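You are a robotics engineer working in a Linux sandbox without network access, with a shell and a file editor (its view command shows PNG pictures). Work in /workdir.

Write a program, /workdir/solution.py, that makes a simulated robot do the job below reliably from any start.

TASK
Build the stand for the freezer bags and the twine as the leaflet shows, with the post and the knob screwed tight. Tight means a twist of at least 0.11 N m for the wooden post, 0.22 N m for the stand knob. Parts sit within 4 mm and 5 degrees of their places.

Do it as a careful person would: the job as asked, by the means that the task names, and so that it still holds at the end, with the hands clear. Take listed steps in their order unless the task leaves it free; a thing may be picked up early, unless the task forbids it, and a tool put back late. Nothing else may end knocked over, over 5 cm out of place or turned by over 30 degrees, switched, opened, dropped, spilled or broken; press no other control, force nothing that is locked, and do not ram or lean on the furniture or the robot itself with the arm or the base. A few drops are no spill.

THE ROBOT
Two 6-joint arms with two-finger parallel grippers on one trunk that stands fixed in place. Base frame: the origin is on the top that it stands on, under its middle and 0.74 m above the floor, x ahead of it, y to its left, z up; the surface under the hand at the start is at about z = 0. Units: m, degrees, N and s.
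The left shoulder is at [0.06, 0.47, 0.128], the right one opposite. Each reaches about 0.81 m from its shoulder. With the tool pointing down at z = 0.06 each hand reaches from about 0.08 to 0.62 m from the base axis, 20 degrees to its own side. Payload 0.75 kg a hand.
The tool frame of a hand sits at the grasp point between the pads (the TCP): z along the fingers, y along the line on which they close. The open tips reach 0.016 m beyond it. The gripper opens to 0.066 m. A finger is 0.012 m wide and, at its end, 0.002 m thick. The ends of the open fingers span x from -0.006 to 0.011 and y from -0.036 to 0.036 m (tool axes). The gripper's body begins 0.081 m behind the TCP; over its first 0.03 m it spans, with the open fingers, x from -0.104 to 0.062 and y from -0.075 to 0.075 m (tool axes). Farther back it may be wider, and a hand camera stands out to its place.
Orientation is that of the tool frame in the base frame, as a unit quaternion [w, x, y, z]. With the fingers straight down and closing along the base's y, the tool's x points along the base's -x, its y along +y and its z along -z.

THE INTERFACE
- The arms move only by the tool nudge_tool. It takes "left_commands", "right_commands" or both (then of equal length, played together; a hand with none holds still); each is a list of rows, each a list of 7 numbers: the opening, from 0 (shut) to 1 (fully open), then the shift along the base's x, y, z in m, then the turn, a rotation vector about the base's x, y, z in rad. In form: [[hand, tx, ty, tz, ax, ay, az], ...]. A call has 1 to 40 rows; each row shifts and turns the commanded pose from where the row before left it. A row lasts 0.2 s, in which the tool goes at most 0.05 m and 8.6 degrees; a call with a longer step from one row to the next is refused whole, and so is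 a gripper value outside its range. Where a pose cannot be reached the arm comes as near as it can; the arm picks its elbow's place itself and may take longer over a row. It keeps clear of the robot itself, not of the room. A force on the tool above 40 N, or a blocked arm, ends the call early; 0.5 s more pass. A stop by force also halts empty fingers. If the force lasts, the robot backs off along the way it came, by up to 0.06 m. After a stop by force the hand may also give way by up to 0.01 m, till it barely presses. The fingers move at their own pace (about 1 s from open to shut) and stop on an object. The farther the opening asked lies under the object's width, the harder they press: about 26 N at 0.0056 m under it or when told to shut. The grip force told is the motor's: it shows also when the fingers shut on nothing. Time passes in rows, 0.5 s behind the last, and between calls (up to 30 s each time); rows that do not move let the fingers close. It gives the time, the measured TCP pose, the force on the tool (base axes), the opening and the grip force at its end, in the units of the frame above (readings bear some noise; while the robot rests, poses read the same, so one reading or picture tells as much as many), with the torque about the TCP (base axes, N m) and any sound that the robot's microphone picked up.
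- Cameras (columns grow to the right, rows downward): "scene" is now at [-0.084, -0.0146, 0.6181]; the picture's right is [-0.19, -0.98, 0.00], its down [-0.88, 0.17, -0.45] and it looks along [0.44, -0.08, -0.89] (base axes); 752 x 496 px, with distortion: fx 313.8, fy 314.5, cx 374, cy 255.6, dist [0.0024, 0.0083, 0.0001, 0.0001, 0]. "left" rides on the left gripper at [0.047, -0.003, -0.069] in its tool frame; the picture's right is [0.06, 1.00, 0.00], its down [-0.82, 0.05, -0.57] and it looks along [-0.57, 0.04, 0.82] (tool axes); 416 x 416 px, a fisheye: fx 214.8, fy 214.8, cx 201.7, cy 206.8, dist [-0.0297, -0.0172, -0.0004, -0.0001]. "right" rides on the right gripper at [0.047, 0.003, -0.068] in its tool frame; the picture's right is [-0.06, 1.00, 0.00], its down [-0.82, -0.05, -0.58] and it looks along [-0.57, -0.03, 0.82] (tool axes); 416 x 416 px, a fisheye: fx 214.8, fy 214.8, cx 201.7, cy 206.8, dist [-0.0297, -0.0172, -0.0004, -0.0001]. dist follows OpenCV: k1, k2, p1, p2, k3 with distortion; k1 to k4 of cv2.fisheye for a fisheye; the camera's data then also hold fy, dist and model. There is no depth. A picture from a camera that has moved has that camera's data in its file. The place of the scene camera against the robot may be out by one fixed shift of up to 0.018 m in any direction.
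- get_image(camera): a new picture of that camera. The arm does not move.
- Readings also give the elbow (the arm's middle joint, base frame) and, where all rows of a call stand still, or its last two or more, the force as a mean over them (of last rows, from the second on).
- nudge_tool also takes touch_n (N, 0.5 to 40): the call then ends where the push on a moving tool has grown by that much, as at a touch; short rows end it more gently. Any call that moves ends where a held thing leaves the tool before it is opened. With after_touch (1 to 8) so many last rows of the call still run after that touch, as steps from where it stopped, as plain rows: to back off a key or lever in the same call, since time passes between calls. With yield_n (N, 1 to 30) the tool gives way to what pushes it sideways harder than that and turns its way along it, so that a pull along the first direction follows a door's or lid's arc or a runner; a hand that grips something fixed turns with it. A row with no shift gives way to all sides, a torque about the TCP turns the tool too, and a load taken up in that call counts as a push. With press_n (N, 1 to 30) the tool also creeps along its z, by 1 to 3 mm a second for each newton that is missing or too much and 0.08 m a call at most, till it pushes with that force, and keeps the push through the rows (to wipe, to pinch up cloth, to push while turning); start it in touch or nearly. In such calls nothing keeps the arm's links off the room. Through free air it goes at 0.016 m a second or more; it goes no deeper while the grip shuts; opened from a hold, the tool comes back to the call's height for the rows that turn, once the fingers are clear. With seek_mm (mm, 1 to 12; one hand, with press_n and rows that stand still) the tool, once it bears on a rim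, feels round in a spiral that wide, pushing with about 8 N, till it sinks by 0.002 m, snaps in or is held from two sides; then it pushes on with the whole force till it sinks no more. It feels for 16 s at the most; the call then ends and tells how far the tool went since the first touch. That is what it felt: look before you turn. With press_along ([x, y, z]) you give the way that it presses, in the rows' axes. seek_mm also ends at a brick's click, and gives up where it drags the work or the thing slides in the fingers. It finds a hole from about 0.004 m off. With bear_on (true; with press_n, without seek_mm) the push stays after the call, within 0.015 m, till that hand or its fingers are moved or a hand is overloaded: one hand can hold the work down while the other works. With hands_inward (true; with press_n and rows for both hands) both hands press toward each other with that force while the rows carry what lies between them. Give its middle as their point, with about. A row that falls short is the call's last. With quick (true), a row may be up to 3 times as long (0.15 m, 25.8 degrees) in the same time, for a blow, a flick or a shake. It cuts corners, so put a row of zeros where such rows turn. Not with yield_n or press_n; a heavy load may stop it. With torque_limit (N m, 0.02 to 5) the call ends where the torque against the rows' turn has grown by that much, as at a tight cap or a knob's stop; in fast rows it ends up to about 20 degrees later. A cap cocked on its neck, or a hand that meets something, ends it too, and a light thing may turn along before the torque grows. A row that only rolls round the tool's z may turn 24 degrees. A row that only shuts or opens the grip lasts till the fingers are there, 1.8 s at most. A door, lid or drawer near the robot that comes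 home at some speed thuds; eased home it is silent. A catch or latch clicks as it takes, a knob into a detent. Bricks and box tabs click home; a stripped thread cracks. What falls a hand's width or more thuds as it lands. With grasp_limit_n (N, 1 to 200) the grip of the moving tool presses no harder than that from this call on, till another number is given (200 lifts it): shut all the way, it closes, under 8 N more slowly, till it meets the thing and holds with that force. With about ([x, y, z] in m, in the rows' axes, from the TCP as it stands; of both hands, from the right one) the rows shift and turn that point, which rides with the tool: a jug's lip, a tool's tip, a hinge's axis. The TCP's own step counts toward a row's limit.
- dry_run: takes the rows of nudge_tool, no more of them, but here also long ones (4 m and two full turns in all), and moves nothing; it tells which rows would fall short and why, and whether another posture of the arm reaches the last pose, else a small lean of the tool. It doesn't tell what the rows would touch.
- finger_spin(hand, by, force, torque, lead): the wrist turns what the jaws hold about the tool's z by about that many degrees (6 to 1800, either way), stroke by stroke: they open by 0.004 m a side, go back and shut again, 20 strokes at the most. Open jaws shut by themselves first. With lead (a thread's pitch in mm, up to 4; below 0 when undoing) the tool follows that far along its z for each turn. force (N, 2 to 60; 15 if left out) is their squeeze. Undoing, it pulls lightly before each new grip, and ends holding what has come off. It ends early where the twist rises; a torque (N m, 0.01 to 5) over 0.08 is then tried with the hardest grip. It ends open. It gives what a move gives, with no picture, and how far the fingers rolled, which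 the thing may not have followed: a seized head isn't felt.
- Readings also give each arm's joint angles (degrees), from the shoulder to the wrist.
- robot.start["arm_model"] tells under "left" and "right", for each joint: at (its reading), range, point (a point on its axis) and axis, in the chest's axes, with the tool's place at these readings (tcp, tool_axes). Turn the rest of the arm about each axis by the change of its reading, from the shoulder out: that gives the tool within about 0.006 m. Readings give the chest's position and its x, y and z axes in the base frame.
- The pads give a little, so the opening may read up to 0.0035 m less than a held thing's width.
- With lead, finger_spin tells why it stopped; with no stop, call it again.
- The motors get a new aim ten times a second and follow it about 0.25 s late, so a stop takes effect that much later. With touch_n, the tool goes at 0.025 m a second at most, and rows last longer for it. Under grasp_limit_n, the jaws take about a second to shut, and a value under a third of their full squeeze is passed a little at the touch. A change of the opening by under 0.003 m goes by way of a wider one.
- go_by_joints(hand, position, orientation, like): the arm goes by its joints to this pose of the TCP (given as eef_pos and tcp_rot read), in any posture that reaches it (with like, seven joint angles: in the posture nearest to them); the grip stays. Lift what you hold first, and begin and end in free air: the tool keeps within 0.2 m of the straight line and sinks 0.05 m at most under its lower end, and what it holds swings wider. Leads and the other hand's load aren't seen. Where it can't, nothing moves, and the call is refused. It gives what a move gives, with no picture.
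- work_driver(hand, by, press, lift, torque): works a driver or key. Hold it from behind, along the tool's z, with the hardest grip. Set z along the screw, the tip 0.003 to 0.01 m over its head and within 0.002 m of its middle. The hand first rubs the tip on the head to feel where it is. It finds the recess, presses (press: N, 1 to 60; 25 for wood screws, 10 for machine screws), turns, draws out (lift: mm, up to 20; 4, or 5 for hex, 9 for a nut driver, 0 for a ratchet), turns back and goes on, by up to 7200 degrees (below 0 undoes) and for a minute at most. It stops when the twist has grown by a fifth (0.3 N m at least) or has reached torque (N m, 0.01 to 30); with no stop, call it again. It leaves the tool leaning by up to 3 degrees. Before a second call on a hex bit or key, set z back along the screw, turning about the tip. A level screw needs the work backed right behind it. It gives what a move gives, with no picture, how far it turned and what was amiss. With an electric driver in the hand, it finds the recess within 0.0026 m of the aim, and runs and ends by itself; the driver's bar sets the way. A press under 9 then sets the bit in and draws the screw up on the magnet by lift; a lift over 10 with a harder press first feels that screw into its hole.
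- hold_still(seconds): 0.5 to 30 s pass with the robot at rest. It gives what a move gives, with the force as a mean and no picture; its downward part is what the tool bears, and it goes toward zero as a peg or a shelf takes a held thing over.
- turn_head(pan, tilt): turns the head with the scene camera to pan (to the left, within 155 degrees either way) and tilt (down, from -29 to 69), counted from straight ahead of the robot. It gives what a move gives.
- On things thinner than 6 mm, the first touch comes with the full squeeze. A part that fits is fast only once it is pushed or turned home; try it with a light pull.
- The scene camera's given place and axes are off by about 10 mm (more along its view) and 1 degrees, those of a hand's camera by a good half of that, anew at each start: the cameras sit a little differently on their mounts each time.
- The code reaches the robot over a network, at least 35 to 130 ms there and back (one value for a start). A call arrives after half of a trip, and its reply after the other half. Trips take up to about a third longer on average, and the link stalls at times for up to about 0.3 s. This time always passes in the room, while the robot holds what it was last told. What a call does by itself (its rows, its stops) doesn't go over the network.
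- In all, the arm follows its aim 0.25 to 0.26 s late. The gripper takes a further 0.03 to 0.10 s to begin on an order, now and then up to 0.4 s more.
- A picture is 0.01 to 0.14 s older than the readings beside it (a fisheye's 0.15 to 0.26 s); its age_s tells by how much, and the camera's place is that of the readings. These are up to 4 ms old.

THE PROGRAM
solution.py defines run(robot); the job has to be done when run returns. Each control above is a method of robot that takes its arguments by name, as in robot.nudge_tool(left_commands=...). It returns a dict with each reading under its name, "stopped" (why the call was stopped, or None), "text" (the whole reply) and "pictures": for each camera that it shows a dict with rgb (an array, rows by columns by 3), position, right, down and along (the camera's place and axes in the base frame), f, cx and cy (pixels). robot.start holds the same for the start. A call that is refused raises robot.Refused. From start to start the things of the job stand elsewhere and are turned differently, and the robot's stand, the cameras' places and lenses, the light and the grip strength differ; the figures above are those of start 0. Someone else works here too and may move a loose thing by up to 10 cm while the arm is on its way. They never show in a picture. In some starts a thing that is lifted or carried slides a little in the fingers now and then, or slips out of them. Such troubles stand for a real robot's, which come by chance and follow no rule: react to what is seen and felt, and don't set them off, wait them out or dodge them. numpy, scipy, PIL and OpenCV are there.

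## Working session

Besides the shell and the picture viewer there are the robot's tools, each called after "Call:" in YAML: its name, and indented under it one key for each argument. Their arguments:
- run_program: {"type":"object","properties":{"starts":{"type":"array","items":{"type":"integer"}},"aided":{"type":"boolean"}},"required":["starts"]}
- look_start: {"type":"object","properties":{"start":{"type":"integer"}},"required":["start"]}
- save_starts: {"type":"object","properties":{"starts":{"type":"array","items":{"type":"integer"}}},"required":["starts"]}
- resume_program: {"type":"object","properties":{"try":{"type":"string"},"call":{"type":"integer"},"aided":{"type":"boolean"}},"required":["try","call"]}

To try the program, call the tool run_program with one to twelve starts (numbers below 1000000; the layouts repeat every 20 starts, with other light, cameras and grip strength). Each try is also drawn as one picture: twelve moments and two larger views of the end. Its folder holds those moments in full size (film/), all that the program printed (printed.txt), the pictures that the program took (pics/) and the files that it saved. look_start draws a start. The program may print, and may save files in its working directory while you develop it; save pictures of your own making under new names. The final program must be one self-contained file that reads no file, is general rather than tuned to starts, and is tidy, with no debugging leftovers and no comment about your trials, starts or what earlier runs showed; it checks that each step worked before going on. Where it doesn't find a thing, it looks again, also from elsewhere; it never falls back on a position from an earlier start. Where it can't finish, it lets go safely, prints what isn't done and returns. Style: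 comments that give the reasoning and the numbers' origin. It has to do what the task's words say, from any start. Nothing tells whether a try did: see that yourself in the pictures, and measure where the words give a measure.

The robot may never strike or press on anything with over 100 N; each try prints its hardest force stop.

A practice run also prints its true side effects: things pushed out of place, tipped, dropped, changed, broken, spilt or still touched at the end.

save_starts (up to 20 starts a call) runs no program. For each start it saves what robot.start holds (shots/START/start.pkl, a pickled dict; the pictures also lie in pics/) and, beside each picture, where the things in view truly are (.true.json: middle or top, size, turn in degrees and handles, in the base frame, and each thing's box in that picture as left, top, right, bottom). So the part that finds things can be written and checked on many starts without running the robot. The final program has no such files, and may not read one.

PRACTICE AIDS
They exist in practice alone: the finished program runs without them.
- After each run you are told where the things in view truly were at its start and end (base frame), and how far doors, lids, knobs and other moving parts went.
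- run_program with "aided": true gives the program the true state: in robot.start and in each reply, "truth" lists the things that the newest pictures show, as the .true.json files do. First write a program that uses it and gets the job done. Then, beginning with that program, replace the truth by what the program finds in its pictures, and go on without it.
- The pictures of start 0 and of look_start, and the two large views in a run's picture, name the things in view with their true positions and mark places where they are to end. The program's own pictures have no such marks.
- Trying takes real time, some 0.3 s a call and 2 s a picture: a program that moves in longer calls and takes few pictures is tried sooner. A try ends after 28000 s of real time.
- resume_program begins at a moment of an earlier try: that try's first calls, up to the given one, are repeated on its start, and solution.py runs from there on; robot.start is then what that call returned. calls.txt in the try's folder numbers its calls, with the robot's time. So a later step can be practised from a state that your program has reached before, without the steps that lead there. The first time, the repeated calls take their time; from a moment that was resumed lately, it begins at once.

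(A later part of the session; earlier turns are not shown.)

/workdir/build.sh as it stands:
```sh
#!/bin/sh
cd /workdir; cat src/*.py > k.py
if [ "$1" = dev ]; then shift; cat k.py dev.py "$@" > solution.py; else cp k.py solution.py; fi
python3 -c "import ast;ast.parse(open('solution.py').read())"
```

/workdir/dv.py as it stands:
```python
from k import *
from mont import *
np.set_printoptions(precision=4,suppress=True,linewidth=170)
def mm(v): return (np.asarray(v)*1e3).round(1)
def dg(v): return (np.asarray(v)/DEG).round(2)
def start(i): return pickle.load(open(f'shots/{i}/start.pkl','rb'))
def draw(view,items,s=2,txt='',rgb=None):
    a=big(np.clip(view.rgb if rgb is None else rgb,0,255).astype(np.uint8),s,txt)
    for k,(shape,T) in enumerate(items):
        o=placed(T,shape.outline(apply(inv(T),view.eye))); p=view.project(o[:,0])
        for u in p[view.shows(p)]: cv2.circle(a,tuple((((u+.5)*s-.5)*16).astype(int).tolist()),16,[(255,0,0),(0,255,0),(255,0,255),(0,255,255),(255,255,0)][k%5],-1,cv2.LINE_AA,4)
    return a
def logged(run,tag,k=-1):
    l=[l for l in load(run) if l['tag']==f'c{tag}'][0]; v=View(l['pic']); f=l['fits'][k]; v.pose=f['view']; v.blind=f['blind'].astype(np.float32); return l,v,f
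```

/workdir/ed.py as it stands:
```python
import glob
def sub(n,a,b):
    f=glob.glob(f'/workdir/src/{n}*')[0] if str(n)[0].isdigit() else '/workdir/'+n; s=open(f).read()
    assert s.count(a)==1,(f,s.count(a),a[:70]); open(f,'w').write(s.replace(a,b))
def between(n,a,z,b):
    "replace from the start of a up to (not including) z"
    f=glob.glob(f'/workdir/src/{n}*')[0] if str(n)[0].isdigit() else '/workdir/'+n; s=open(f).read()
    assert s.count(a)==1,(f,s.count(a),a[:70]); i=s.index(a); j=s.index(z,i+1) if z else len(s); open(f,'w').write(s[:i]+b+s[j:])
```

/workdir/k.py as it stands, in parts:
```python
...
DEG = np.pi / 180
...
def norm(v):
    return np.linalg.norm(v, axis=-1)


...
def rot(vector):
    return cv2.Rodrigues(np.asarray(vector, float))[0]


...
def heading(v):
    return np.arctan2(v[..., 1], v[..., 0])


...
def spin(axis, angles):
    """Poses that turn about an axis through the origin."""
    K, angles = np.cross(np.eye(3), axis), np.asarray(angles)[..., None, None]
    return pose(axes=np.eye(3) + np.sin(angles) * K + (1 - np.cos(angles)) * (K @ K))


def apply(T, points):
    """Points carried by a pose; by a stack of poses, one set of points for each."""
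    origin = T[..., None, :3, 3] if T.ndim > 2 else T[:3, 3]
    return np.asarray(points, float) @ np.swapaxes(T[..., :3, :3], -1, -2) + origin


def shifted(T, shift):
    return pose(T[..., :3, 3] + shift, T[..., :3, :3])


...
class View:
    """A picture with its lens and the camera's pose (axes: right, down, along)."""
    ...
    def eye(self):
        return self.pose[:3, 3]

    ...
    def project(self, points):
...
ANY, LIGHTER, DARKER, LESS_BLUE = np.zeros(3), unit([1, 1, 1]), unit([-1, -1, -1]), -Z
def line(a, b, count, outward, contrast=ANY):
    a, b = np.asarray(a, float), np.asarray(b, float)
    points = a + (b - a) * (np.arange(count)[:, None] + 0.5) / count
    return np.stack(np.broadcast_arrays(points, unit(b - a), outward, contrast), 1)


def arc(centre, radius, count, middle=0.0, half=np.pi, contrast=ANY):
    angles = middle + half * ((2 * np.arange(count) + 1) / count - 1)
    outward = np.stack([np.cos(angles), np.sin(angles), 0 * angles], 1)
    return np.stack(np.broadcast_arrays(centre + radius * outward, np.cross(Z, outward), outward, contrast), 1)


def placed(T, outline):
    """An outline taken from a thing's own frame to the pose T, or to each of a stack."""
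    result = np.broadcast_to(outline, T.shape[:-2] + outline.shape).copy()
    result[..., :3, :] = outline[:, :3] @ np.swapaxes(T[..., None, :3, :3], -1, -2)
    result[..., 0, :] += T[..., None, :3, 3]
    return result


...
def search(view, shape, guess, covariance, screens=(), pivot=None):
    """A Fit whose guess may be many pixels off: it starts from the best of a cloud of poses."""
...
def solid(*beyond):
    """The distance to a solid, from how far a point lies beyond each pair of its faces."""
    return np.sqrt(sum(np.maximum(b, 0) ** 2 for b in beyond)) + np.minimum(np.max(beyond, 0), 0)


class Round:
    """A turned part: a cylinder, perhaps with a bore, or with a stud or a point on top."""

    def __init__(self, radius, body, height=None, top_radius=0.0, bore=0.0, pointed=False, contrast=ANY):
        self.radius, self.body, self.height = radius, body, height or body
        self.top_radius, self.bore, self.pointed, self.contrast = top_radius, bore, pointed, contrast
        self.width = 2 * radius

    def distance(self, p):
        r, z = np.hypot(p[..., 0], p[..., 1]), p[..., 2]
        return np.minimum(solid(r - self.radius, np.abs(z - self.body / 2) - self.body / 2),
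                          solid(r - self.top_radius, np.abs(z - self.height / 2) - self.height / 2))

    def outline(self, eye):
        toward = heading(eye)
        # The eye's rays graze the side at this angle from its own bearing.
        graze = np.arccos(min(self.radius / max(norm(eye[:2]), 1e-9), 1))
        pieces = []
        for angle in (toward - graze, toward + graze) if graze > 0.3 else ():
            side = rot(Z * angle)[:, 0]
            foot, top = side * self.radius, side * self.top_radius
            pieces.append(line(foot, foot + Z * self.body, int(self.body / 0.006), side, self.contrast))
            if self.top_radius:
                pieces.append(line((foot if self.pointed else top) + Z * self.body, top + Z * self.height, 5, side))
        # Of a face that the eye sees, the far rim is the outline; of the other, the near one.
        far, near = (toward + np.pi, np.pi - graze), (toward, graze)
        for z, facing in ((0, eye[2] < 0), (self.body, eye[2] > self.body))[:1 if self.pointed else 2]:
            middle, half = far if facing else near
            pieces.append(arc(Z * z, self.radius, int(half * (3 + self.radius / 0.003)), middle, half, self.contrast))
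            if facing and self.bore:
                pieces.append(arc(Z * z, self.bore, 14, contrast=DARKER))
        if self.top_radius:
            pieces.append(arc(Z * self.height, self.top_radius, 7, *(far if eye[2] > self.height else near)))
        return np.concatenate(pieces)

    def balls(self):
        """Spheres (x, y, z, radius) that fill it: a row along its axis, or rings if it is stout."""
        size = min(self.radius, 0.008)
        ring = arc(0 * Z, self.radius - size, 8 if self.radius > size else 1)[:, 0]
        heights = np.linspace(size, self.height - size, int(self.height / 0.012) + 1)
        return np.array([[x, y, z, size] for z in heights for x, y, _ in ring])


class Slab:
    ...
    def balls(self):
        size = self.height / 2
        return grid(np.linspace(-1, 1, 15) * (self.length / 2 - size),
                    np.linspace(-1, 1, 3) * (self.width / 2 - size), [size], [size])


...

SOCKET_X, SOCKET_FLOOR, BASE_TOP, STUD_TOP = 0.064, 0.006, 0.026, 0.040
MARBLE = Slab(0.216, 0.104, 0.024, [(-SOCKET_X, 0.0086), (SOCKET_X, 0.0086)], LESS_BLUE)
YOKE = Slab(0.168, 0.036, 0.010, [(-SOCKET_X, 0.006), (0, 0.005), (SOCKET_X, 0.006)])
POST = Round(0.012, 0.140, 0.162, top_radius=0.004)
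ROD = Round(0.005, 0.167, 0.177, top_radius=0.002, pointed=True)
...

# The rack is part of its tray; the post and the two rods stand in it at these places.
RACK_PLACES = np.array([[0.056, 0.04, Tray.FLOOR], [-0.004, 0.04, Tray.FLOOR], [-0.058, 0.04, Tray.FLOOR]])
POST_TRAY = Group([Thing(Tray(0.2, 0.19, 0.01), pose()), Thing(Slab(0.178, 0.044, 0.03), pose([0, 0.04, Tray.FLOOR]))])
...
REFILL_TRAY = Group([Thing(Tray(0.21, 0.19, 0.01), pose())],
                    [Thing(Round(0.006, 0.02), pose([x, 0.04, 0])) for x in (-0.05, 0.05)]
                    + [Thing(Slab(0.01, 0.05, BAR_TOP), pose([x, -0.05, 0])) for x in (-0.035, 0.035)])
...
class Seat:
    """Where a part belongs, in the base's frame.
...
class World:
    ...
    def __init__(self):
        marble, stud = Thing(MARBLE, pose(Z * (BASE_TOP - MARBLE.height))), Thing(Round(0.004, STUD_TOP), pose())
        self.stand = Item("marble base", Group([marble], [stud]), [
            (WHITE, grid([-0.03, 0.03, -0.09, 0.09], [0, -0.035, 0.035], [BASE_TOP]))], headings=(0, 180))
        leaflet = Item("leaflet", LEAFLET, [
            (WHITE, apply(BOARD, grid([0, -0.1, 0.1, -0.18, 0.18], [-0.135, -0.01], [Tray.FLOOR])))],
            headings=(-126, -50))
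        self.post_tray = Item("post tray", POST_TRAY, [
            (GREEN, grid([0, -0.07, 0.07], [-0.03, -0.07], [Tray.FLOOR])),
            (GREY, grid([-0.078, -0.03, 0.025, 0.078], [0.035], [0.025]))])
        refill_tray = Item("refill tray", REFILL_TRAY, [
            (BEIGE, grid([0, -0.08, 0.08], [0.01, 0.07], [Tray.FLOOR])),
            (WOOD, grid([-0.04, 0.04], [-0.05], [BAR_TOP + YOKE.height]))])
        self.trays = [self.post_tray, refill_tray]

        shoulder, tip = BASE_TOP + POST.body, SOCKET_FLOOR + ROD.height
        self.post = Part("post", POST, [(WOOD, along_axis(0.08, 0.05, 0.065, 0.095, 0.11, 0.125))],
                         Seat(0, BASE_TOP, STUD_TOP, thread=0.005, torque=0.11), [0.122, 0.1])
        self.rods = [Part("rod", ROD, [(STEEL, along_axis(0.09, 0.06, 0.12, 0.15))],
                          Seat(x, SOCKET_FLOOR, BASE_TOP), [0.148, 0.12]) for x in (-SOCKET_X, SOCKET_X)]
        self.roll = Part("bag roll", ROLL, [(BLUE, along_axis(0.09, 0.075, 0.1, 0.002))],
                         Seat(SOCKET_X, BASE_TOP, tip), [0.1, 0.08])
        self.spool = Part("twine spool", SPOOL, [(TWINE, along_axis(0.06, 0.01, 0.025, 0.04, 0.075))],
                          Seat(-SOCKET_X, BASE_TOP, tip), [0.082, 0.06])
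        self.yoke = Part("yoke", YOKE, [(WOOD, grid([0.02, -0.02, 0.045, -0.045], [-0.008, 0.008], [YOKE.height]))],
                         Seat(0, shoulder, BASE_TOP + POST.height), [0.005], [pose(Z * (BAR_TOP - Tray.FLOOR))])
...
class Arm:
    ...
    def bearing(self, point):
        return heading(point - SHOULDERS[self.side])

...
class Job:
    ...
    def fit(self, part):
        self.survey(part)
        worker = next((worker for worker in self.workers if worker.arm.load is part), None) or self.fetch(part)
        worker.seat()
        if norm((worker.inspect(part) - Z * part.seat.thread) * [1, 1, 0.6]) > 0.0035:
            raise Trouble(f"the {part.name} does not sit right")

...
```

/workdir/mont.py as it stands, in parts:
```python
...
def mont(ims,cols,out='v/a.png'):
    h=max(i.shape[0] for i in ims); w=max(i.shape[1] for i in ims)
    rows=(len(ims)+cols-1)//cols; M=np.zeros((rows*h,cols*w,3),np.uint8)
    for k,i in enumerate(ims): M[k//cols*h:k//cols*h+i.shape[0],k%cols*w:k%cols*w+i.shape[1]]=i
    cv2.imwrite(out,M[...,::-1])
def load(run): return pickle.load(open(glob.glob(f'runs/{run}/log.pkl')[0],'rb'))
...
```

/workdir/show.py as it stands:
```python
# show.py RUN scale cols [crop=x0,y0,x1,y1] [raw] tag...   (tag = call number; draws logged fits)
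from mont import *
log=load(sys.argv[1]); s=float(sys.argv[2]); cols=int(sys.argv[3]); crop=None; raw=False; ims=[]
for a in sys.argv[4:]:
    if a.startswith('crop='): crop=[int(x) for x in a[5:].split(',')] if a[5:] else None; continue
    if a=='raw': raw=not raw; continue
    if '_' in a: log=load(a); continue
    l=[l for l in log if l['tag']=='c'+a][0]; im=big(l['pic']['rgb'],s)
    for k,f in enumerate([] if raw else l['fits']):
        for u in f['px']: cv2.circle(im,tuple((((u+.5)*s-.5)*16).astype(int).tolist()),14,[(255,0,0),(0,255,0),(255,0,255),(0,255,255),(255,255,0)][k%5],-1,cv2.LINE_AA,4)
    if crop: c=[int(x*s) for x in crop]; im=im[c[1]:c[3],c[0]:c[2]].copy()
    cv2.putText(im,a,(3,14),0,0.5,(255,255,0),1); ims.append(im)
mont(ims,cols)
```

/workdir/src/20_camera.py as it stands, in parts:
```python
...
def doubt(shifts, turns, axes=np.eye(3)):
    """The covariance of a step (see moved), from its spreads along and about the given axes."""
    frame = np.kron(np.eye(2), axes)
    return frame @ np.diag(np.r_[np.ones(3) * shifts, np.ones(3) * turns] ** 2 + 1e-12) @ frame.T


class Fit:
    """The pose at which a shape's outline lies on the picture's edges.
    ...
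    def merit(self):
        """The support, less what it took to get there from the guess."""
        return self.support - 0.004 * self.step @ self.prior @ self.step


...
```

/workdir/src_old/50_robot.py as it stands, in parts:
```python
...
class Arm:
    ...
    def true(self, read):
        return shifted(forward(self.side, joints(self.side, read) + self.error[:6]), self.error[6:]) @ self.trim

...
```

View /workdir/start0/pics/000_scene.png

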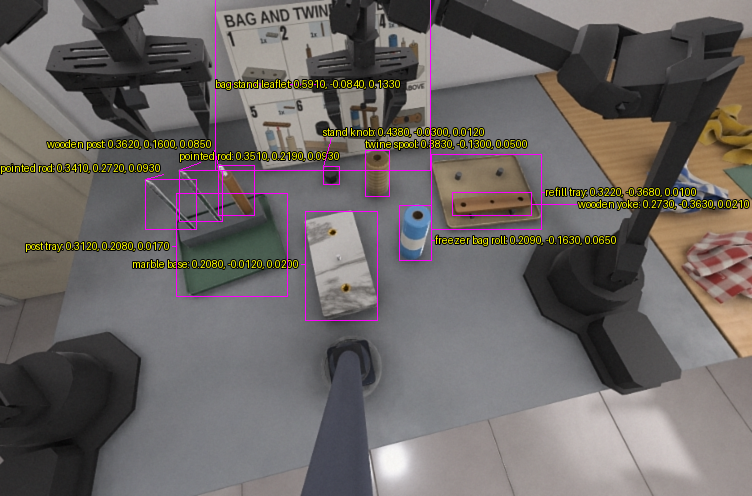

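```bash
cd /workdir && ls runs/ | tail -20; cat mont.py; ls runs/023_start1; grep -v ' tq ' runs/023_start1/out.txt | cut -c1-170 | sed -n 1,140p
```

```text
019_start29
019_start30
019_start31
019_start32
020_start33
020_start34
020_start35
020_start36
020_start37
020_start38
020_start39
020_start46
021_start10
022_start0
022_start1
022_start2
022_start4
023_start0
023_start1
023_start2
import sys,pickle,cv2,numpy as np,glob
def mont(ims,cols,out='v/a.png'):
    h=max(i.shape[0] for i in ims); w=max(i.shape[1] for i in ims)
    rows=(len(ims)+cols-1)//cols; M=np.zeros((rows*h,cols*w,3),np.uint8)
    for k,i in enumerate(ims): M[k//cols*h:k//cols*h+i.shape[0],k%cols*w:k%cols*w+i.shape[1]]=i
    cv2.imwrite(out,M[...,::-1])
def load(run): return pickle.load(open(glob.glob(f'runs/{run}/log.pkl')[0],'rb'))
def big(a,s,txt=''):
    a=cv2.resize(np.ascontiguousarray(a),None,fx=s,fy=s,interpolation=cv2.INTER_CUBIC if s>1 else cv2.INTER_AREA)
    cv2.putText(a,txt,(3,14),0,0.5,(255,255,0),1); return a
if __name__=='__main__':
    log=load(sys.argv[1]); s=float(sys.argv[2]); cols=int(sys.argv[3])
    idx=[int(a) for a in sys.argv[4:]] or range(len(log))
    ims=[]
    for i in idx:
        a=log[i]['pic']['rgb']
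        if a.shape[1]>416: a=a[:416,168:584]
        ims.append(big(a,s,f"{i} {log[i]['cam']} {log[i]['tag']}"))
    mont(ims,cols)
calls.txt
film
film.png
log.pkl
out.txt
pics
printed.txt
solution.py
[2]   route left 1 0.0s [-13. -24. 104.   0. 100. -13.]
[8]   route right 1 0.0s [ 13. -24. 104.   0. 100.  13.]
[12] == prepare t 15.8
[15]  sight head True 0.92:78 moved (-34.4 -4.1) err(-13.1 1.9 0.0) tilt0 z0.0 trim (0.2 0.7 0.5) <-0.1 0.0 -0.0>
[15] survey base:13 roll:14 tray:9 tray:28 post:10 rod:9 rod:7 spoo:14 yoke:17 knob:10
[15]   route left 1 0.0s [-58.  32.  53.   0.  95. -90.]
[18]  sight left True 0.90:135 moved (11.2 0.6) err(-1.9 2.5 0.0) tilt0 z0.0 trim (0.0 0.1 0.4) <0.0 -0.0 -0.0>
[18]   route left 1 0.0s [-57.  32.  53.  -1.  96.  90.]
[21]  sight left True 0.91:70 moved (1.6 0.2) err(-0.4 2.7 0.0) tilt0 z0.0 trim (0.1 -0.0 0.3) <-0.0 0.1 -0.1>
[21]   route left 1 0.0s [-57.  32.  52.  -2.  96.   0.]
[24]  sight left True 0.83:115 moved (-0.6 0.2) err(-0.9 2.9 0.0) tilt0 z0.0 trim (-0.1 0.2 0.2) <-0.0 0.0 -0.0>
[24]   route left 1 0.0s [-57.  37.  57.  -2.  87.   0.]
[27]  sight left True 0.94:108 moved (-0.1 -0.1) err(-1.0 2.8 0.0) tilt0 z0.0 trim (-0.0 -0.0 0.2) <0.0 0.0 0.0>
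[27]   route left 2 0.0s [-12. -24. 104.  -2. 101. -12.]
[30]   route right 1 0.0s [ 54.  27.  60.   0.  92. -90.]
[33]  sight right True 0.92:119 moved (-2.9 0.0) err(-3.9 2.8 0.0) tilt0 z0.0 trim (0.0 -0.0 -0.3) <-0.1 -0.0 0.1>
[33]   route right 1 0.0s [55. 33. 52. -3. 93. 90.]
[36]  sight right True 0.95:118 moved (0.2 1.0) err(-3.7 3.8 0.0) tilt0 z0.0 trim (-0.1 -0.2 -0.3) <-0.0 0.1 0.1>
[36]   route right 1 0.0s [55. 33. 52. -4. 93.  0.]
[39]  sight right True 0.92:127 moved (-0.2 -0.1) err(-3.9 3.7 0.0) tilt0 z0.0 trim (0.2 -0.0 -0.1) <-0.0 0.1 -0.0>
[39]   route right 1 0.0s [55. 38. 56. -4. 84.  0.]
[42]  sight right True 0.88:117 moved (-0.4 -0.4) err(-4.3 3.3 0.0) tilt0 z0.0 trim (0.0 -0.3 -0.8) <0.0 0.1 0.0>
[42]   route right 1 0.0s [ 14. -25. 105.  -4.  97.  13.]
[44] == draw_near t 75.2
[46]  sight head True 0.91:77 moved (0.0 -0.0) err(-4.3 3.3 0.0) tilt0 z0.0 trim (-0.0 -0.0 0.0) <-0.1 0.0 -0.0>
[46] survey base:5 roll:7 tray:4 tray:20 post:1 rod:4 rod:4 spoo:9 yoke:10 knob:4
[47]   route right 1 0.0s [55. 33. 70. -2. 63. -7.]
[50]  sight right True 0.82:70 moved (0.2 0.2) err(-4.1 3.5 0.0) tilt0 z0.0 trim (0.0 -0.1 -0.5) <0.0 -0.0 0.1>
[57]   lower True 7 off (0.3 0.1 0.5) <0.1 -0.0 -0.1>
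[78]  sight right True 0.87:78 moved (0.2 1.5) err(-6.0 1.9 0.0) tilt0 z0.0 trim (0.1 -0.1 0.1) <-0.1 0.2 0.0>
[78] == fit post t 122.6
[78]   route right 1 0.0s [ 14. -25. 105.  -4.  97.  13.]
[82]  sight head True 0.91:77 moved (0.4 0.1) err(-5.6 2.0 0.0) tilt0 z0.0 trim (0.0 0.1 0.0) <-0.1 0.1 0.1>
[82] survey base:6 roll:9 tray:5 tray:21 post:2 rod:6 rod:5 spoo:9 yoke:11 knob:4
[82]   route left 2 0.2s [-47.   9.  90.  30.  77. -83.]
[86]  spot post 0.84:54 moved (-0.7 2.2 -0.1) <-1.0 -0.6> err(-2.8 2.2 0.7) tilt0 z0.004
[93]   lower False 4 off (-1.9 0.9 31.9) <0.1 0.2 0.5>
[93]   steps 12/9.4/0.8 12/7.7/0.4 12/7.9/0.1
[95]  spot post 0.90:59 moved (-1.1 -0.1 -0.3) <-0.6 -0.7> err(-4.0 2.1 0.4) tilt0 z0.004
Trying again, since the fingers met something at the post
[96]   route left 2 0.2s [-12. -23. 103.  -2. 101. -12.]
[101]  sight head True 0.91:77 moved (0.2 0.1) err(-5.4 2.0 0.0) tilt0 z0.0 trim (0.0 0.0 0.0) <-0.1 0.0 0.0>
[101] survey base:6 roll:10 tray:6 tray:22 post:1 rod:6 rod:6 spoo:10 yoke:12 knob:4
[102]   route left 2 0.2s [-47.   9.  91.  31.  77. -84.]
[106]  spot post 0.87:56 moved (-1.0 2.8 0.2) <-1.3 -0.8> err(-2.4 2.8 0.6) tilt0 z0.004
[118]   lower True 9 off (-0.4 -0.2 -0.0) <-0.2 -0.4 0.4>
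[120]  spot post 0.77:50 moved (0.3 -0.5 -0.5) <-1.5 -0.8> err(-2.1 2.3 0.2) tilt0 z0.004
[123]   lower True 3 off (-0.1 -1.0 -0.1) <0.1 0.3 0.3>
[129]  load 0.73:51/0.82:57 w 0.0227 slid (-0.6 -0.4 0.0) <-0.1 1.8 0.0> err(-3.3 0.5 -0.0) tilt1 z0.059
[129]   route left 2 0.1s [-64.  20.  79.   2.  49.  -5.]
[133]  load 0.83:57/0.87:62 w 0.0227 slid (0.0 1.3 0.6) <0.3 -0.4 -0.2> err(-2.6 2.0 -0.9) tilt1 z0.051
[133]  sight left True 0.91:142 moved (-0.4 -0.5) err(-5.9 1.5 0.0) tilt0 z0.0 trim (-0.3 -0.2 -0.4) <0.1 -0.0 -0.1>
[145]   lower True 9 off (0.5 -1.2 -10.2) <0.5 -0.1 -0.2>
[145]   steps 3/0.7/1.0 3/3.2/2.6 3/1.2/1.0 3/2.4/1.2 3/3.8/1.5 3/2.7/0.0 3/2.1/0.0 3/3.1/0.0 2/1.6/0.0
[147]  load 0.74:51/0.80:57 w 0.0227 slid (-0.0 0.0 -0.0) <0.1 0.6 -0.0> err(-5.4 1.3 -0.2) tilt0 z0.031
[151]  sight left True 0.85:79 moved (0.0 -0.1) err(-5.8 1.4 0.0) tilt0 z0.0 trim (0.1 0.0 0.1) <-0.0 -0.1 0.0>
[151]  spot post 0.83:70 moved (-0.5 0.4 -0.8) <0.4 0.2> err(-5.9 1.7 -0.9) tilt0 z0.031
[151]  inspect post (0.1 0.2 4.1)
[151] == tighten post t 206.2
[151]   route left 2 0.3s [-12. -24. 103.  -2. 101. -12.]
[155]   route right 1 0.0s [  62.   31.   47.   -4.  100. -144.]
[158]  sight right True 1.00:114 moved (-0.9 0.2) err(-6.7 1.6 0.0) tilt0 z0.0 trim (0.1 0.4 -0.7) <-0.1 -0.0 0.0>
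[158]  spot post 0.92:77 moved (-0.4 0.8 -0.2) <-0.2 0.5> err(-7.2 2.6 -1.2) tilt0 z0.031
[158]  inspect post (0.1 1.1 3.8)
[170]   lower False 11 off (-0.1 0.1 10.1) <-0.3 0.1 -0.0>
[170]   steps 12/21.2/2.2 12/10.8/0.6 12/13.1/0.2 8/7.9/0.5 5/5.1/0.7 4/0.2/0.8 4/3.8/0.3 3/1.2/0.6 3/-0.1/1.4 3/0.5/1.4
Trying again, since the fingers met something at the post
[171]   route right 1 0.0s [  62.   31.   47.   -4.  100. -144.]
[174]  sight right True 1.00:114 moved (-0.4 0.1) err(-7.2 1.7 0.0) tilt0 z0.0 trim (0.1 0.3 -0.8) <-0.1 -0.1 0.0>
[174]  spot post 0.92:77 moved (-0.1 -0.2 -0.2) <-0.2 0.4> err(-7.7 2.5 -1.4) tilt0 z0.031
[174]  inspect post (-0.1 0.9 3.6)
[183]   lower True 9 off (-0.7 -0.1 -0.5) <-0.3 -0.2 0.1>
[188]  turn False (-0.4 1.7 155.3) F [1.7, 2.8, 2.1]
[193]  sight right True 1.00:87 moved (-0.0 -0.1) err(-7.2 1.7 0.0) tilt0 z0.0 trim (0.1 0.0 -0.8) <-0.0 0.1 0.0>
[193]  spot post 0.93:78 moved (0.1 0.1 -0.9) <-0.3 0.5> err(-7.6 2.6 -0.9) tilt0 z0.03
[193]  inspect post (0.1 1.0 3.1)
[200]   lower True 7 off (0.3 0.4 0.1) <-0.1 0.0 0.2>
[202]  turn False (-0.5 1.3 148.4) F [-1.1, -2.7, -0.7]
[207]  sight right True 1.00:83 moved (-0.1 0.1) err(-7.3 1.8 0.0) tilt0 z0.0 trim (0.1 0.2 -0.7) <-0.0 0.1 -0.0>
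[207]  spot post 0.94:79 moved (0.1 -0.2 -1.0) <-0.5 0.6> err(-7.7 2.5 -1.0) tilt0 z0.029
[207]  inspect post (0.1 0.8 2.0)
[211]   lower True 4 off (0.5 -0.7 -1.9) <0.4 0.0 0.4>
[216]  turn False (-0.5 1.0 142.5) F [0.7, 2.8, -0.1]
[221]  sight right True 1.00:82 moved (-0.1 -0.0) err(-7.4 1.7 0.0) tilt0 z0.0 trim (0.2 -0.0 -0.7) <0.1 0.1 -0.0>
[221]  spot post 0.94:79 moved (-0.1 -0.2 -0.5) <-0.5 0.3> err(-7.8 2.3 -0.5) tilt0 z0.028
[221]  inspect post (-0.1 0.7 1.5)
[224]   lower True 3 off (0.2 0.0 0.5) <-0.0 0.1 -0.1>
[226]  turn False (-0.8 0.3 149.1) F [-1.6, -2.1, -1.8]
[231]  sight right True 0.99:83 moved (-0.1 -0.2) err(-7.6 2.5 0.0) tilt0 z0.0 trim (0.3 -0.1 -0.7) <0.0 0.1 -0.1>
[231]  spot post 0.93:78 moved (-0.0 0.0 -1.1) <-0.4 0.4> err(-8.0 3.1 -1.2) tilt0 z0.027
[231]  inspect post (-0.1 0.7 -0.2)
[237]   lower True 5 off (-0.3 -0.7 -0.9) <-0.0 -0.0 0.1>
[253]  turn False (-0.5 0.2 149.4) F [-0.8, -2.3, 1.1]
[258]  sight right True 1.00:86 moved (-0.0 -0.1) err(-7.6 2.5 0.0) tilt0 z0.0 trim (0.1 -0.1 -0.7) <0.0 0.1 -0.0>
[258]  spot post 0.90:76 moved (-0.0 0.1 -0.9) <-0.4 0.4> err(-8.0 3.1 -0.9) tilt0 z0.026
[258]  inspect post (-0.1 0.8 -0.9)
[262]   lower True 3 off (0.1 -0.1 -1.2) <0.5 -0.1 0.1>
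[273]  turn True (-1.7 1.5 146.2) F [5.0, 7.4, 0.4]
[277]  sight right True 0.86:104 moved (3.2 -3.7) err(-7.4 2.8 0.0) tilt0 z0.0 trim (-0.0 0.0 -0.2) <-0.1 -0.1 -0.0>
[277]  spot post 0.90:76 moved (-0.0 -0.1 -0.2) <-0.4 0.4> err(-7.8 3.4 -0.2) tilt0 z0.026
[277]  inspect post (-0.1 0.7 -0.2)
[277] == fit rod t 374.7
[277]   route right 1 0.0s [ 14. -25. 105.  -4.  97.  14.]
[281]  sight head True 0.89:140 moved (-0.5 -0.5) err(-7.9 2.3 0.0) tilt0 z0.0 trim (0.0 0.1 0.1) <-0.1 -0.0 -0.0>
[281] survey base:8 roll:9 tray:3 tray:22 rod:4 rod:2 spoo:8 yoke:11 knob:6
[282]   route left 2 0.0s [-40.  -6. 106.  27.  64. -64.]
[286]  spot rod 0.90:56 moved (5.3 4.4 0.2) <-0.1 -0.7> err(1.8 3.1 -4.6) tilt0 z0.004
[297]   lower True 8 off (-0.6 -0.4 -0.7) <0.1 -0.3 0.3>
[299]  spot rod 0.70:43 moved (-0.2 -0.3 -0.6) <-0.3 -0.5> err(1.6 2.8 -5.2) tilt0 z0.004
[302]   lower True 3 off (-0.6 -0.8 -0.7) <-0.3 -0.1 0.1>
[308]  load 0.79:50/0.89:55 w 0.0086 slid (0.5 -0.4 0.6) <1.0 0.5 -0.6> err(0.3 1.5 -5.9) tilt0 z0.062
[308]   route left 3 0.2s [-71.  23.  72.   5.  55. -10.]
[313]  load 0.72:46/0.71:46 w 0.0086 slid (-0.1 0.4 -0.1) <-0.0 -0.5 0.0> err(-5.0 -2.1 -6.9) tilt0 z0.044
[313]  sight left True 0.88:134 moved (0.1 0.1) err(-7.7 2.4 0.0) tilt0 z0.0 trim (0.3 0.0 0.5) <-0.1 0.0 -0.1>
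[323]   lower False 9 off (1.8 -0.7 -8.3) <0.4 0.3 -0.3>
[323]   steps 4/3.4/1.0 3/4.8/1.5 3/3.0/1.2 3/3.3/0.0 3/2.2/0.0 3/1.7/0.0 3/1.2/0.0 3/-0.4/0.0
[325]  load 0.77:49/0.78:50 w 0.0086 slid (0.5 -0.0 -0.1) <-0.1 1.7 0.1> err(-5.7 -0.6 -8.0) tilt1 z0.026
[328]  load 0.79:50/0.84:54 w 0.0086 slid (-0.0 -0.1 0.2) <-0.1 -0.2 0.1> err(-5.7 -0.4 -7.6) tilt1 z0.043
[328]  sight left True 0.87:134 moved (0.2 -0.0) err(-7.6 2.4 0.0) tilt0 z0.0 trim (0.4 -0.0 0.7) <-0.1 -0.1 -0.0>
[342]   lower True 12 off (-0.4 -1.1 -21.7) <1.1 0.1 0.3>
[342]   steps 3/3.1/1.8 3/2.2/0.0 3/2.1/0.0 3/2.9/0.0 3/2.4/0.0 3/0.2/0.0 3/3.0/0.0 3/0.8/0.0 3/2.3/0.0 3/1.6/0.0 3/1.6/0.0 2/2.6/0.0
[344]  load 0.75:48/0.87:56 w 0.0086 slid (-2.5 0.4 -5.6) <-0.5 -2.2 0.3> err(-4.3 -1.7 -2.2) tilt3 z0.013
[347]  load 0.91:59/0.82:52 w 0.0086 slid (0.3 0.1 -0.1) <0.4 -0.1 -0.2> err(-5.1 -0.8 -2.1) tilt4 z0.037
[347]  sight left True 0.90:173 moved (-0.1 -0.0) err(-7.6 2.4 0.0) tilt0 z0.0 trim (0.2 0.2 0.2) <-0.0 -0.1 0.0>
[363]   lower True 14 off (-1.3 -1.1 -21.1) <0.3 -0.1 0.6>
[363]   steps 8/3.6/1.5 7/9.4/3.4 4/3.8/1.1 3/1.1/0.6 3/3.9/0.9 3/2.9/1.5 3/3.7/0.0 3/1.1/0.0 3/2.4/0.0 3/3.7/0.0 3/2.3/0.0 3/3.2/0.0 3/2.9/0.0 2/1.2/0.0
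[365]  load 0.80:51/0.80:50 w 0.0086 slid (-0.1 -0.1 0.2) <-0.5 -1.5 0.3> err(-4.6 -1.6 -1.9) tilt2 z0.007
[369]  sight left True 0.84:138 moved (-0.1 0.1) err(-7.7 2.5 0.0) tilt0 z0.0 trim (0.1 -0.0 0.7) <-0.1 0.1 0.0>
[369]  spot rod 0.88:57 moved (-0.0 0.2 -0.1) <-1.0 1.5> err(-6.7 0.7 -1.0) tilt0 z0.006
[369]  inspect rod (0.6 -2.1 -0.5)
[369] == fit rod t 468.0
[369]   route left 2 0.1s [-12. -23. 103.  -2. 101. -12.]
[374]  sight head True 0.90:129 moved (0.1 -0.0) err(-7.6 2.5 0.0) tilt0 z0.0 trim (-0.1 0.0 -0.0) <-0.1 0.0 0.1>
[374] survey base:8 roll:9 tray:1 tray:22 rod:1 spoo:9 yoke:11 knob:6
[375]   route left 2 0.1s [-23. -18. 118.   4.  49. -10.]
[379]  spot rod 0.93:57 moved (0.4 0.3 -0.2) <-0.1 -0.1> err(0.3 -0.9 -7.3) tilt0 z0.004
[388]   lower True 8 off (0.2 0.5 0.5) <0.0 0.4 0.2>
[390]  spot rod 0.82:50 moved (0.7 -0.3 0.5) <-0.2 -0.4> err(1.0 -1.2 -6.8) tilt0 z0.004
[393]   lower True 3 off (0.2 -0.2 -0.5) <-0.0 0.2 -0.1>
[397]  load 0.60:39/0.77:46 w 0.0086 slid (-1.3 0.2 -6.8) <0.3 -11.6 -0.1> err(8.5 -3.1 -0.3) tilt1 z0.062
```

```bash
cd /workdir && for s in 0 1 2; do echo "--$s"; grep -E 'roll|spool|FAILED' runs/023_start$s/out.txt | grep -v survey | cut -c1-130 | head -14; done
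```

```text
--0
--1
[551] == fit bag roll t 645.7
[560]   FAILED spot 0.95:126/0.43:24
Trying again, since the bag roll is not where it was
[567]  spot bag roll 0.83:74 moved (4.8 -3.2 0.6) <-1.3 -0.2> err(-6.6 2.8 0.6) tilt0 z0.004
[580]  spot bag roll 0.67:55 moved (-0.4 -0.3 0.1) <-1.2 -0.4> err(-7.0 2.6 0.7) tilt0 z0.004
[617]  spot bag roll 0.86:71 moved (-1.1 -2.0 -0.1) <-0.2 0.1> err(-8.3 1.5 -0.2) tilt0 z0.026
[617]  inspect bag roll (-2.1 -2.4 -0.2)
[617] == fit twine spool t 727.8
[627]  spot twine spool 0.73:44 moved (-2.1 -0.4 -2.1) <-0.3 -0.1> err(-9.9 6.9 -2.1) tilt0 z0.0
[636]   FAILED spot 0.73:44/0.43:26
Trying again, since the twine spool is not where it was
[648]  spot twine spool 0.73:46 moved (-2.1 -0.2 -0.0) <0.0 -0.7> err(-10.1 7.0 -0.0) tilt0 z0.0
[658]  spot twine spool 0.56:34 moved (1.2 -2.7 1.3) <-0.1 0.1> err(-8.9 4.3 1.3) tilt0 z0.0
Trying again, since the twine spool does not go down
--2
```

```bash
cd /workdir && python3 show.py 023_start1 1.6 3 crop=90,60,330,400 560 567 580 627 636 658
```

```text
(no output)
```

View /workdir/v/a.png

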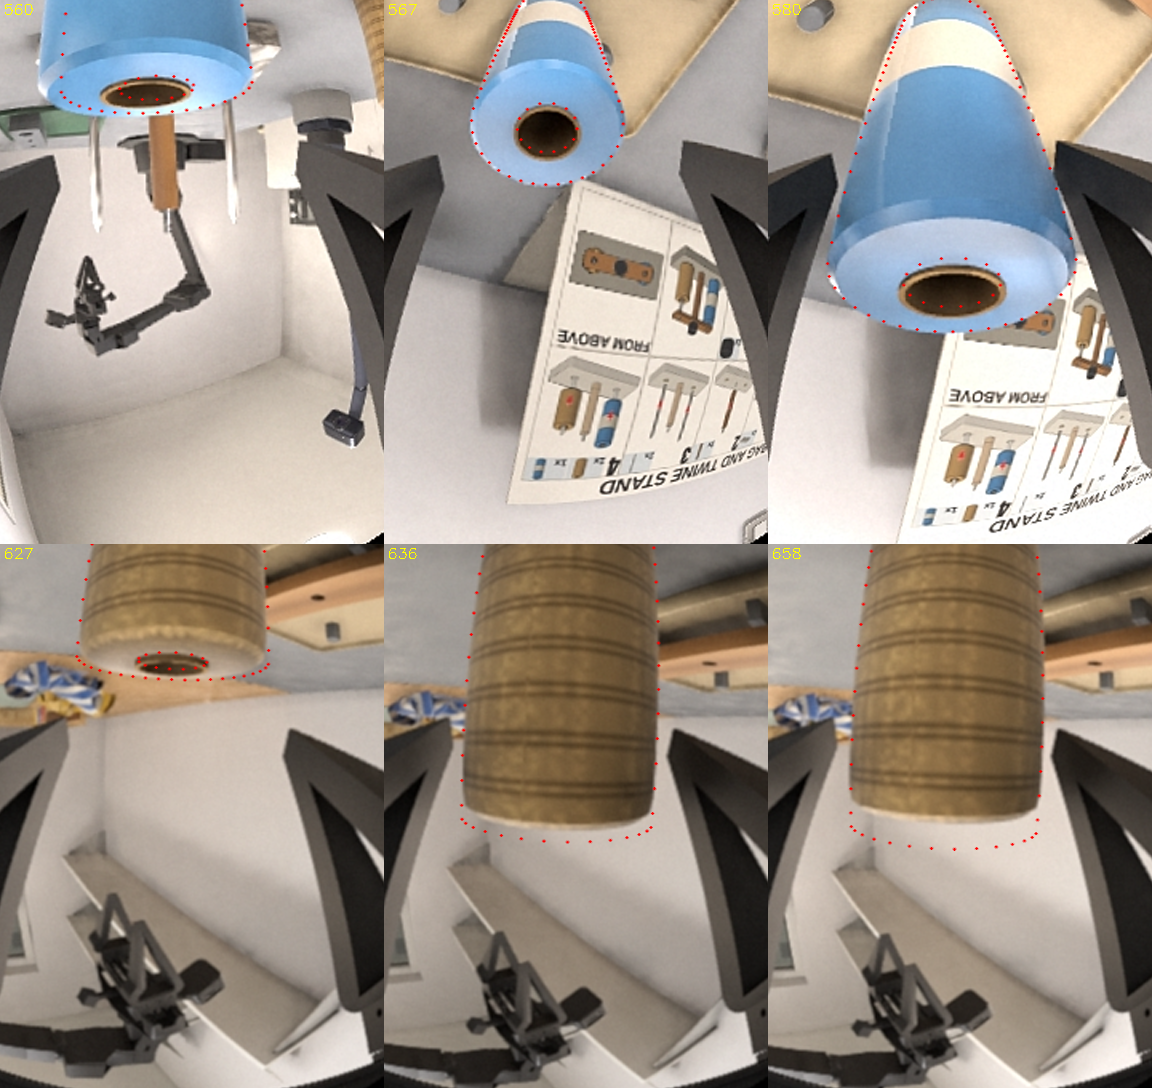

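```bash
cd /workdir && cat > e1.py <<'EOF'
from ed import *
between(30,'class Round:','    def balls(self):\n        """Spheres (x, y, z, radius) that fill','''class Round:
    """A turned part, given by the corners (radius, height; in mm) of its profile from the foot up.

    It may have a bore (its radius), and stripes (heights at which its side changes colour)."""

    def __init__(self, *corners, bore=0, stripes=(), contrast=ANY):
        self.corners = np.array(corners) / 1000
        self.radius, self.height = self.corners.max(0)
        self.width = 2 * self.radius
        self.bore, self.stripes, self.contrast = bore / 1000, np.array(stripes) / 1000, contrast

    def distance(self, p):
        """To a stout cylinder for its body, and a slim one for what stands out on top."""
        r, z = np.hypot(p[..., 0], p[..., 1]), p[..., 2]
        body = self.corners[self.corners[:, 0] > self.radius / 2].max(0)
        return np.min([solid(r - radius, np.abs(z - height / 2) - height / 2)
                       for radius, height in (body, self.corners[-1])], 0)

    def outline(self, eye):
        radii, heights = self.corners.T
        # Each face of the profile shows within an angle to either side of the eye's bearing.
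        outward, upward = np.diff(np.r_[0, radii, 0]), np.r_[0, np.diff(heights), 0]
        beside = np.r_[0, radii] + outward * (eye[2] - np.r_[heights[0], heights]) / (upward + 1e-9)
        shown = np.arccos(np.clip(beside / (norm(eye[:2]) + 1e-9), -1, 1))
        slopes = np.arctan2(upward, outward)
        pieces = [arc(Z * self.height, self.bore, 14 * (self.bore > 0 and eye[2] > self.height), contrast=DARKER)]
        for sign in (-1, 1):
            # The outline runs along a face where that turns away, and from face to face along a rim.
            for k, (radius, height) in enumerate(self.corners):
                half, side = abs(shown[k + 1] - shown[k]) / 2, rot(Z * sign * shown[k])[:, 0]
                if 0.3 < shown[k] < np.pi - 0.3:
                    ends = side * radii[k - 1] + Z * heights[k - 1], side * radius + Z * height
                    pieces.append(line(*ends, round(np.sqrt(upward[k] / 0.0003)) - 2, side, self.contrast))
                if slopes[k + 1] > slopes[k]:
                    count, middle = round(half * (3 + radius / 0.003)), sign * (shown[k] + shown[k + 1]) / 2
                    pieces.append(arc(Z * height, radius, count, middle, half, self.contrast))
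        for height in self.stripes:
            half = 0.8 * np.arccos(self.radius / max(norm(eye[:2]), self.radius))
            pieces.append(arc(Z * height, self.radius, int(8 * half), 0, half))
        return placed(spin(Z, heading(eye)), np.concatenate(pieces))

''')
between(30,'POST = Round','\n# The rack is','''POST = Round((12, 0), (12, 140), (4, 140), (4, 162))
ROD = Round((5, 0), (5, 167), (2, 177))
ROLL = Round((21, 0), (23, 2), (23, 128), (21, 130), bore=9, stripes=(45, 80))
SPOOL = Round((22, 3), (25, 6), (25, 94), (22, 97), (10.5, 97), (10.5, 100), bore=9)
KNOB = Round((17.7, 0), (17.7, 24), contrast=DARKER)
''')
sub(30,'Round(0.006, 0.02)','Round((6, 0), (6, 20))')
sub(40,'Round(0.004, STUD_TOP)','STUD')
sub(30,'POST = Round','STUD = Round((4, 0), (4, 40))\nPOST = Round')
sub(30,'SOCKET_X, SOCKET_FLOOR, BASE_TOP, STUD_TOP = 0.064, 0.006, 0.026, 0.040','SOCKET_X, SOCKET_FLOOR, BASE_TOP = 0.064, 0.006, 0.026')
sub(40,'Seat(0, BASE_TOP, STUD_TOP,','Seat(0, BASE_TOP, STUD.height,')
EOF
python3 e1.py && ./build.sh dev && cat > t11.py <<'EOF'
# refit logged searches of a shape with the present model, draw them
from dv import *
import k,sys
def cases(name,runs):
    for run in runs:
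        for l in load(run):
            fs=[f for f in l['fits'] if name in f['shape']]
            if fs:
                f=fs[0]; v=View(l['pic']); v.pose=f['view']; v.blind=f['blind'].astype(np.float32); yield run,l,v,f
def crop(v,shape,T,s,size,txt,at=None):
    a=draw(v,[(shape,T)],s); c=((v.project(apply(T,Z*(shape.height if at is None else at)))+.5)*s).astype(int)
    a=np.pad(a,((size,size),(size,size),(0,0))); c=np.clip(c,0,416*s).astype(int)
    a=a[c[1]+size//2:c[1]+size//2+size,c[0]+size//2:c[0]+size//2+size].copy(); cv2.putText(a,txt,(3,14),0,0.5,(255,255,0),1); return a
if __name__=='__main__':
    name=sys.argv[1]; shape=getattr(k,name); s=float(sys.argv[2]); ims=[]; at=None; run=None
    for a in sys.argv[3:]:
        if '_' in a: C={l['tag'][1:]:(l,v,f) for _,l,v,f in cases(name,[a])}; print(list(C)); continue
        if a.startswith('at='): at=float(a[3:]); continue
        l,v,f=C[a]; fit=search(v,shape,f['guess'],f['cov']*4,(),f['pivot']); print(a,round(f['support'],2),round(fit.support,2),mm(fit.step[:3]),dg(fit.step[3:]))
        ims.append(crop(v,shape,fit.pose,s,380,a,at))
    if ims: mont(ims,3)
EOF
python3 t11.py SPOOL 2.4 023_start1 627 636 658; cp v/a.png v/b.png;  python3 t11.py ROLL 2.4 023_start1 567 580 617; python3 -c "
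import cv2,numpy as np
cv2.imwrite('v/a.png',np.vstack([cv2.imread('v/b.png'),cv2.imread('v/a.png')]))"
```

```text
['627', '636', '648', '658', '664', '668', '677', '680', '690', '693', '717', '720', '728', '731', '741', '744', '753', '763', '773', '776', '785', '788', '796', '799', '807', '810']
627 0.73 0.66 [-0.3 -3.4 -1.8] [ 0.01  0.2  -0.  ]
636 0.43 0.74 [ 0.8 -1.3  0.1] [0.59 0.19 0.  ]
658 0.56 0.77 [ 0.  -0.4 -0.9] [0.32 0.04 0.  ]
['560', '567', '580', '587', '591', '613', '617']
567 0.83 0.86 [ 4.8 -3.1  2.3] [ 0.03 -0.55 -0.  ]
580 0.67 0.71 [-0.4 -0.3  1. ] [-0.45  0.48 -0.  ]
617 0.86 0.82 [-0.6 -1.1  0.6] [ 0.88 -0.57  0.  ]
```

View /workdir/v/a.png

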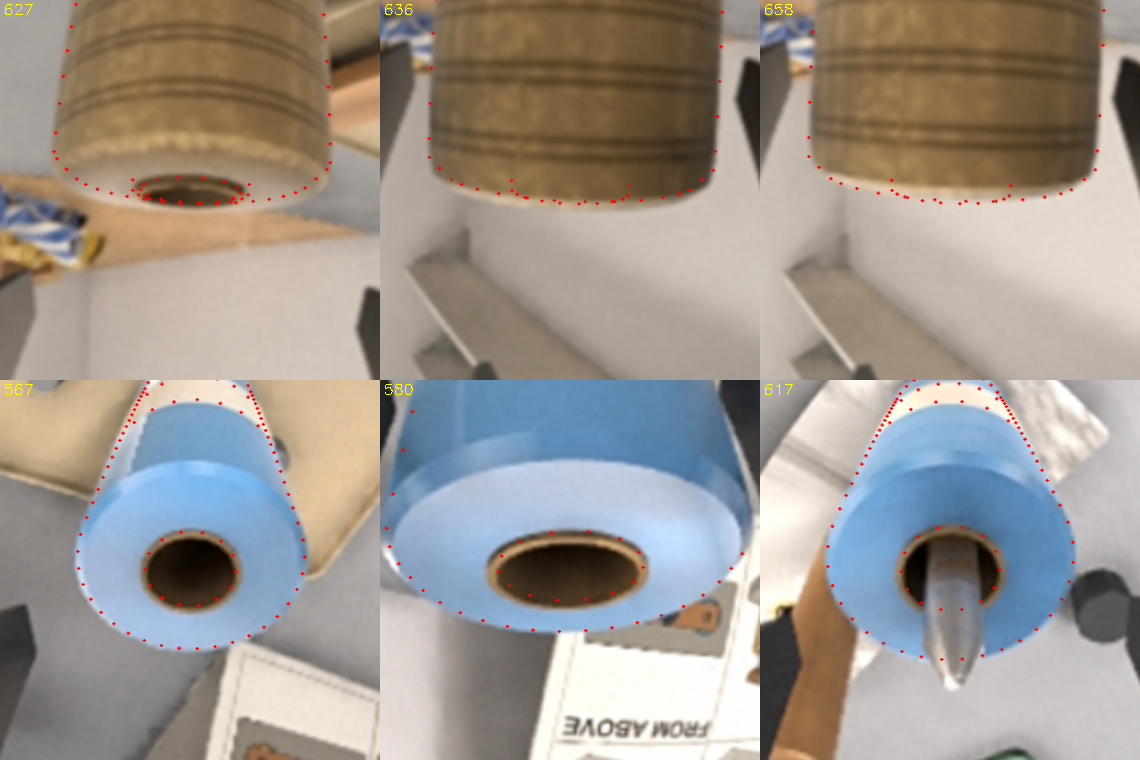

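```bash
cd /workdir && cat > t12.py <<'EOF'
from t11 import *
NAMES={'SPOOL':'twine spool','ROLL':'freezer bag roll','POST':'wooden post','ROD':'pointed rod','KNOB':'stand knob'}
def data(name,runs,H):
    out=[]
    for run,l,v,f in cases(name,runs):
        c=apply(f['pose'],Z*H/2); ts=sorted([t for t in l['truth'] or [] if t['name']==NAMES[name]],key=lambda t:norm(c-t['centre']))
        if not ts or f['support']<.42 or ts[0]['tilt']>2: continue
        out.append((v,shifted(f['pose'],Z*(ts[0]['centre'][2]-c[2]))))
    return out
def score(shape,D,H):
    s=[];z=[]
    for v,T in D:
        f=Fit(v,shape,T,doubt([.002,.002,.0005],[DEG,DEG,0]),apply(T,Z*H/2),(),6); s.append(f.merit()); z.append(f.step[2])
    return np.mean(s),np.mean(z)*1e3
def tune(make,p,D,H,steps=(1,.5,.25)):
    p=np.array(p,float); best=score(make(p),D,H); print(len(D),p,best)
    for st in steps:
        for rep in range(2):
            for i in range(len(p)):
                for sg in (1,-1):
                    while True:
                        q=p.copy(); q[i]+=sg*st; s=score(make(q),D,H)
                        if s[0]>best[0]+.001: p,best=q,s
                        else: break
        print(p,best)
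if __name__=='__main__':
    if sys.argv[1]=='S':
        tune(lambda p:Round((p[0],p[1]),(p[3],p[2]),(p[3],100-p[2]),(p[0],100-p[1]),bore=p[4]),[22,2,5,25,9],data('SPOOL',['023_start1'],.1)[::2],.1)
    else:
        tune(lambda p:Round((p[0],p[1]),(p[3],p[2]),(p[3],130-p[2]),(p[0],130-p[1]),(10,130-p[1]+.01),(9.9,130),bore=p[4],stripes=p[5:]),[21,1,3,23,9,45,80],data('ROLL',['023_start1'],.13),.13)
EOF
python3 - <<'EOF'
from ed import *
sub(30,'round(np.sqrt(upward[k] / 0.0003)) - 2','int(np.sqrt(upward[k] / 0.0003))')
EOF
./build.sh dev; (python3 t12.py S > /tmp/a 2>&1 &  python3 t12.py R > /tmp/b 2>&1; wait); tail -5 /tmp/a /tmp/b 2>/dev/null || cat /tmp/a /tmp/b
```

```text
/workdir/k.py:419: RuntimeWarning: invalid value encountered in sqrt
  pieces.append(line(*ends, int(np.sqrt(upward[k] / 0.0003)), side, self.contrast))
13 [22.  2.  5. 25.  9.] (np.float64(0.7447084035368889), np.float64(-0.4934009493149906))
Traceback (most recent call last):
  File "/workdir/t12.py", line 28, in <module>
    tune(lambda p:Round((p[0],p[1]),(p[3],p[2]),(p[3],100-p[2]),(p[0],100-p[1]),bore=p[4]),[22,2,5,25,9],data('SPOOL',['023_start1'],.1)[::2],.1)
    ~~~~^^^^^^^^^^^^^^^^^^^^^^^^^^^^^^^^^^^^^^^^^^^^^^^^^^^^^^^^^^^^^^^^^^^^^^^^^^^^^^^^^^^^^^^^^^^^^^^^^^^^^^^^^^^^^^^^^^^^^^^^^^^^^^^^^^^^^^^^^
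  File "/workdir/t12.py", line 22, in tune
    q=p.copy(); q[i]+=sg*st; s=score(make(q),D,H)
                               ~~~~~^^^^^^^^^^^^^
  File "/workdir/t12.py", line 13, in score
    f=Fit(v,shape,T,doubt([.002,.002,.0005],[DEG,DEG,0]),apply(T,Z*H/2),(),6); s.append(f.merit()); z.append(f.step[2])
  File "/workdir/k.py", line 317, in __init__
    whole = shape.outline(apply(inv(self.pose), view.eye))
  File "/workdir/k.py", line 419, in outline
    pieces.append(line(*ends, int(np.sqrt(upward[k] / 0.0003)), side, self.contrast))
                              ~~~^^^^^^^^^^^^^^^^^^^^^^^^^^^^^
ValueError: cannot convert float NaN to integer
6 [21.  1.  3. 23.  9. 45. 80.] (np.float64(0.5947033086247951), np.float64(0.07724974367300202))
[22.  1.  4. 24.  9. 46. 79.] (np.float64(0.6887745630342742), np.float64(-0.06503413565219403))
[22.  1.  4. 24.  9. 46. 79.] (np.float64(0.6887745630342742), np.float64(-0.06503413565219403))
[22.    1.    4.   24.25  8.75 46.   79.  ] (np.float64(0.7086614274028097), np.float64(-0.02196852984020455))
```

```bash
cd /workdir && python3 -c "
import json,glob
for t in json.load(open(glob.glob('shots/3/pics/*scene*.true.json')[0])): print({k:v for k,v in t.items() if k not in ('box','centre')})" | cut -c1-200
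sed -i 's/q=p.copy(); q\[i\]+=sg\*st; s=score(make(q),D,H)/q=p.copy(); q[i]+=sg*st; s=score(make(q),D,H) if np.diff(make(q).corners[:,1]).min()>=0 else [0]/' t12.py; python3 t12.py S
```

```text
13 [22.  2.  5. 25.  9.] (np.float64(0.7447084035368889), np.float64(-0.4934009493149906))
[24.  5.  6. 25. 10.] (np.float64(0.8739698941382745), np.float64(0.6393893101090982))
[24.  5.  6. 25. 10.] (np.float64(0.8739698941382745), np.float64(0.6393893101090982))
[24.    5.    6.   25.    9.75] (np.float64(0.8755964299659607), np.float64(0.6583696546643311))Traceback (most recent call last):
  File "<string>", line 3, in <module>
    for t in json.load(open(glob.glob('shots/3/pics/*scene*.true.json')[0])): print({k:v for k,v in t.items() if k not in ('box','centre')})
                                                                                                    ^^^^^^^
AttributeError: 'str' object has no attribute 'items'
```

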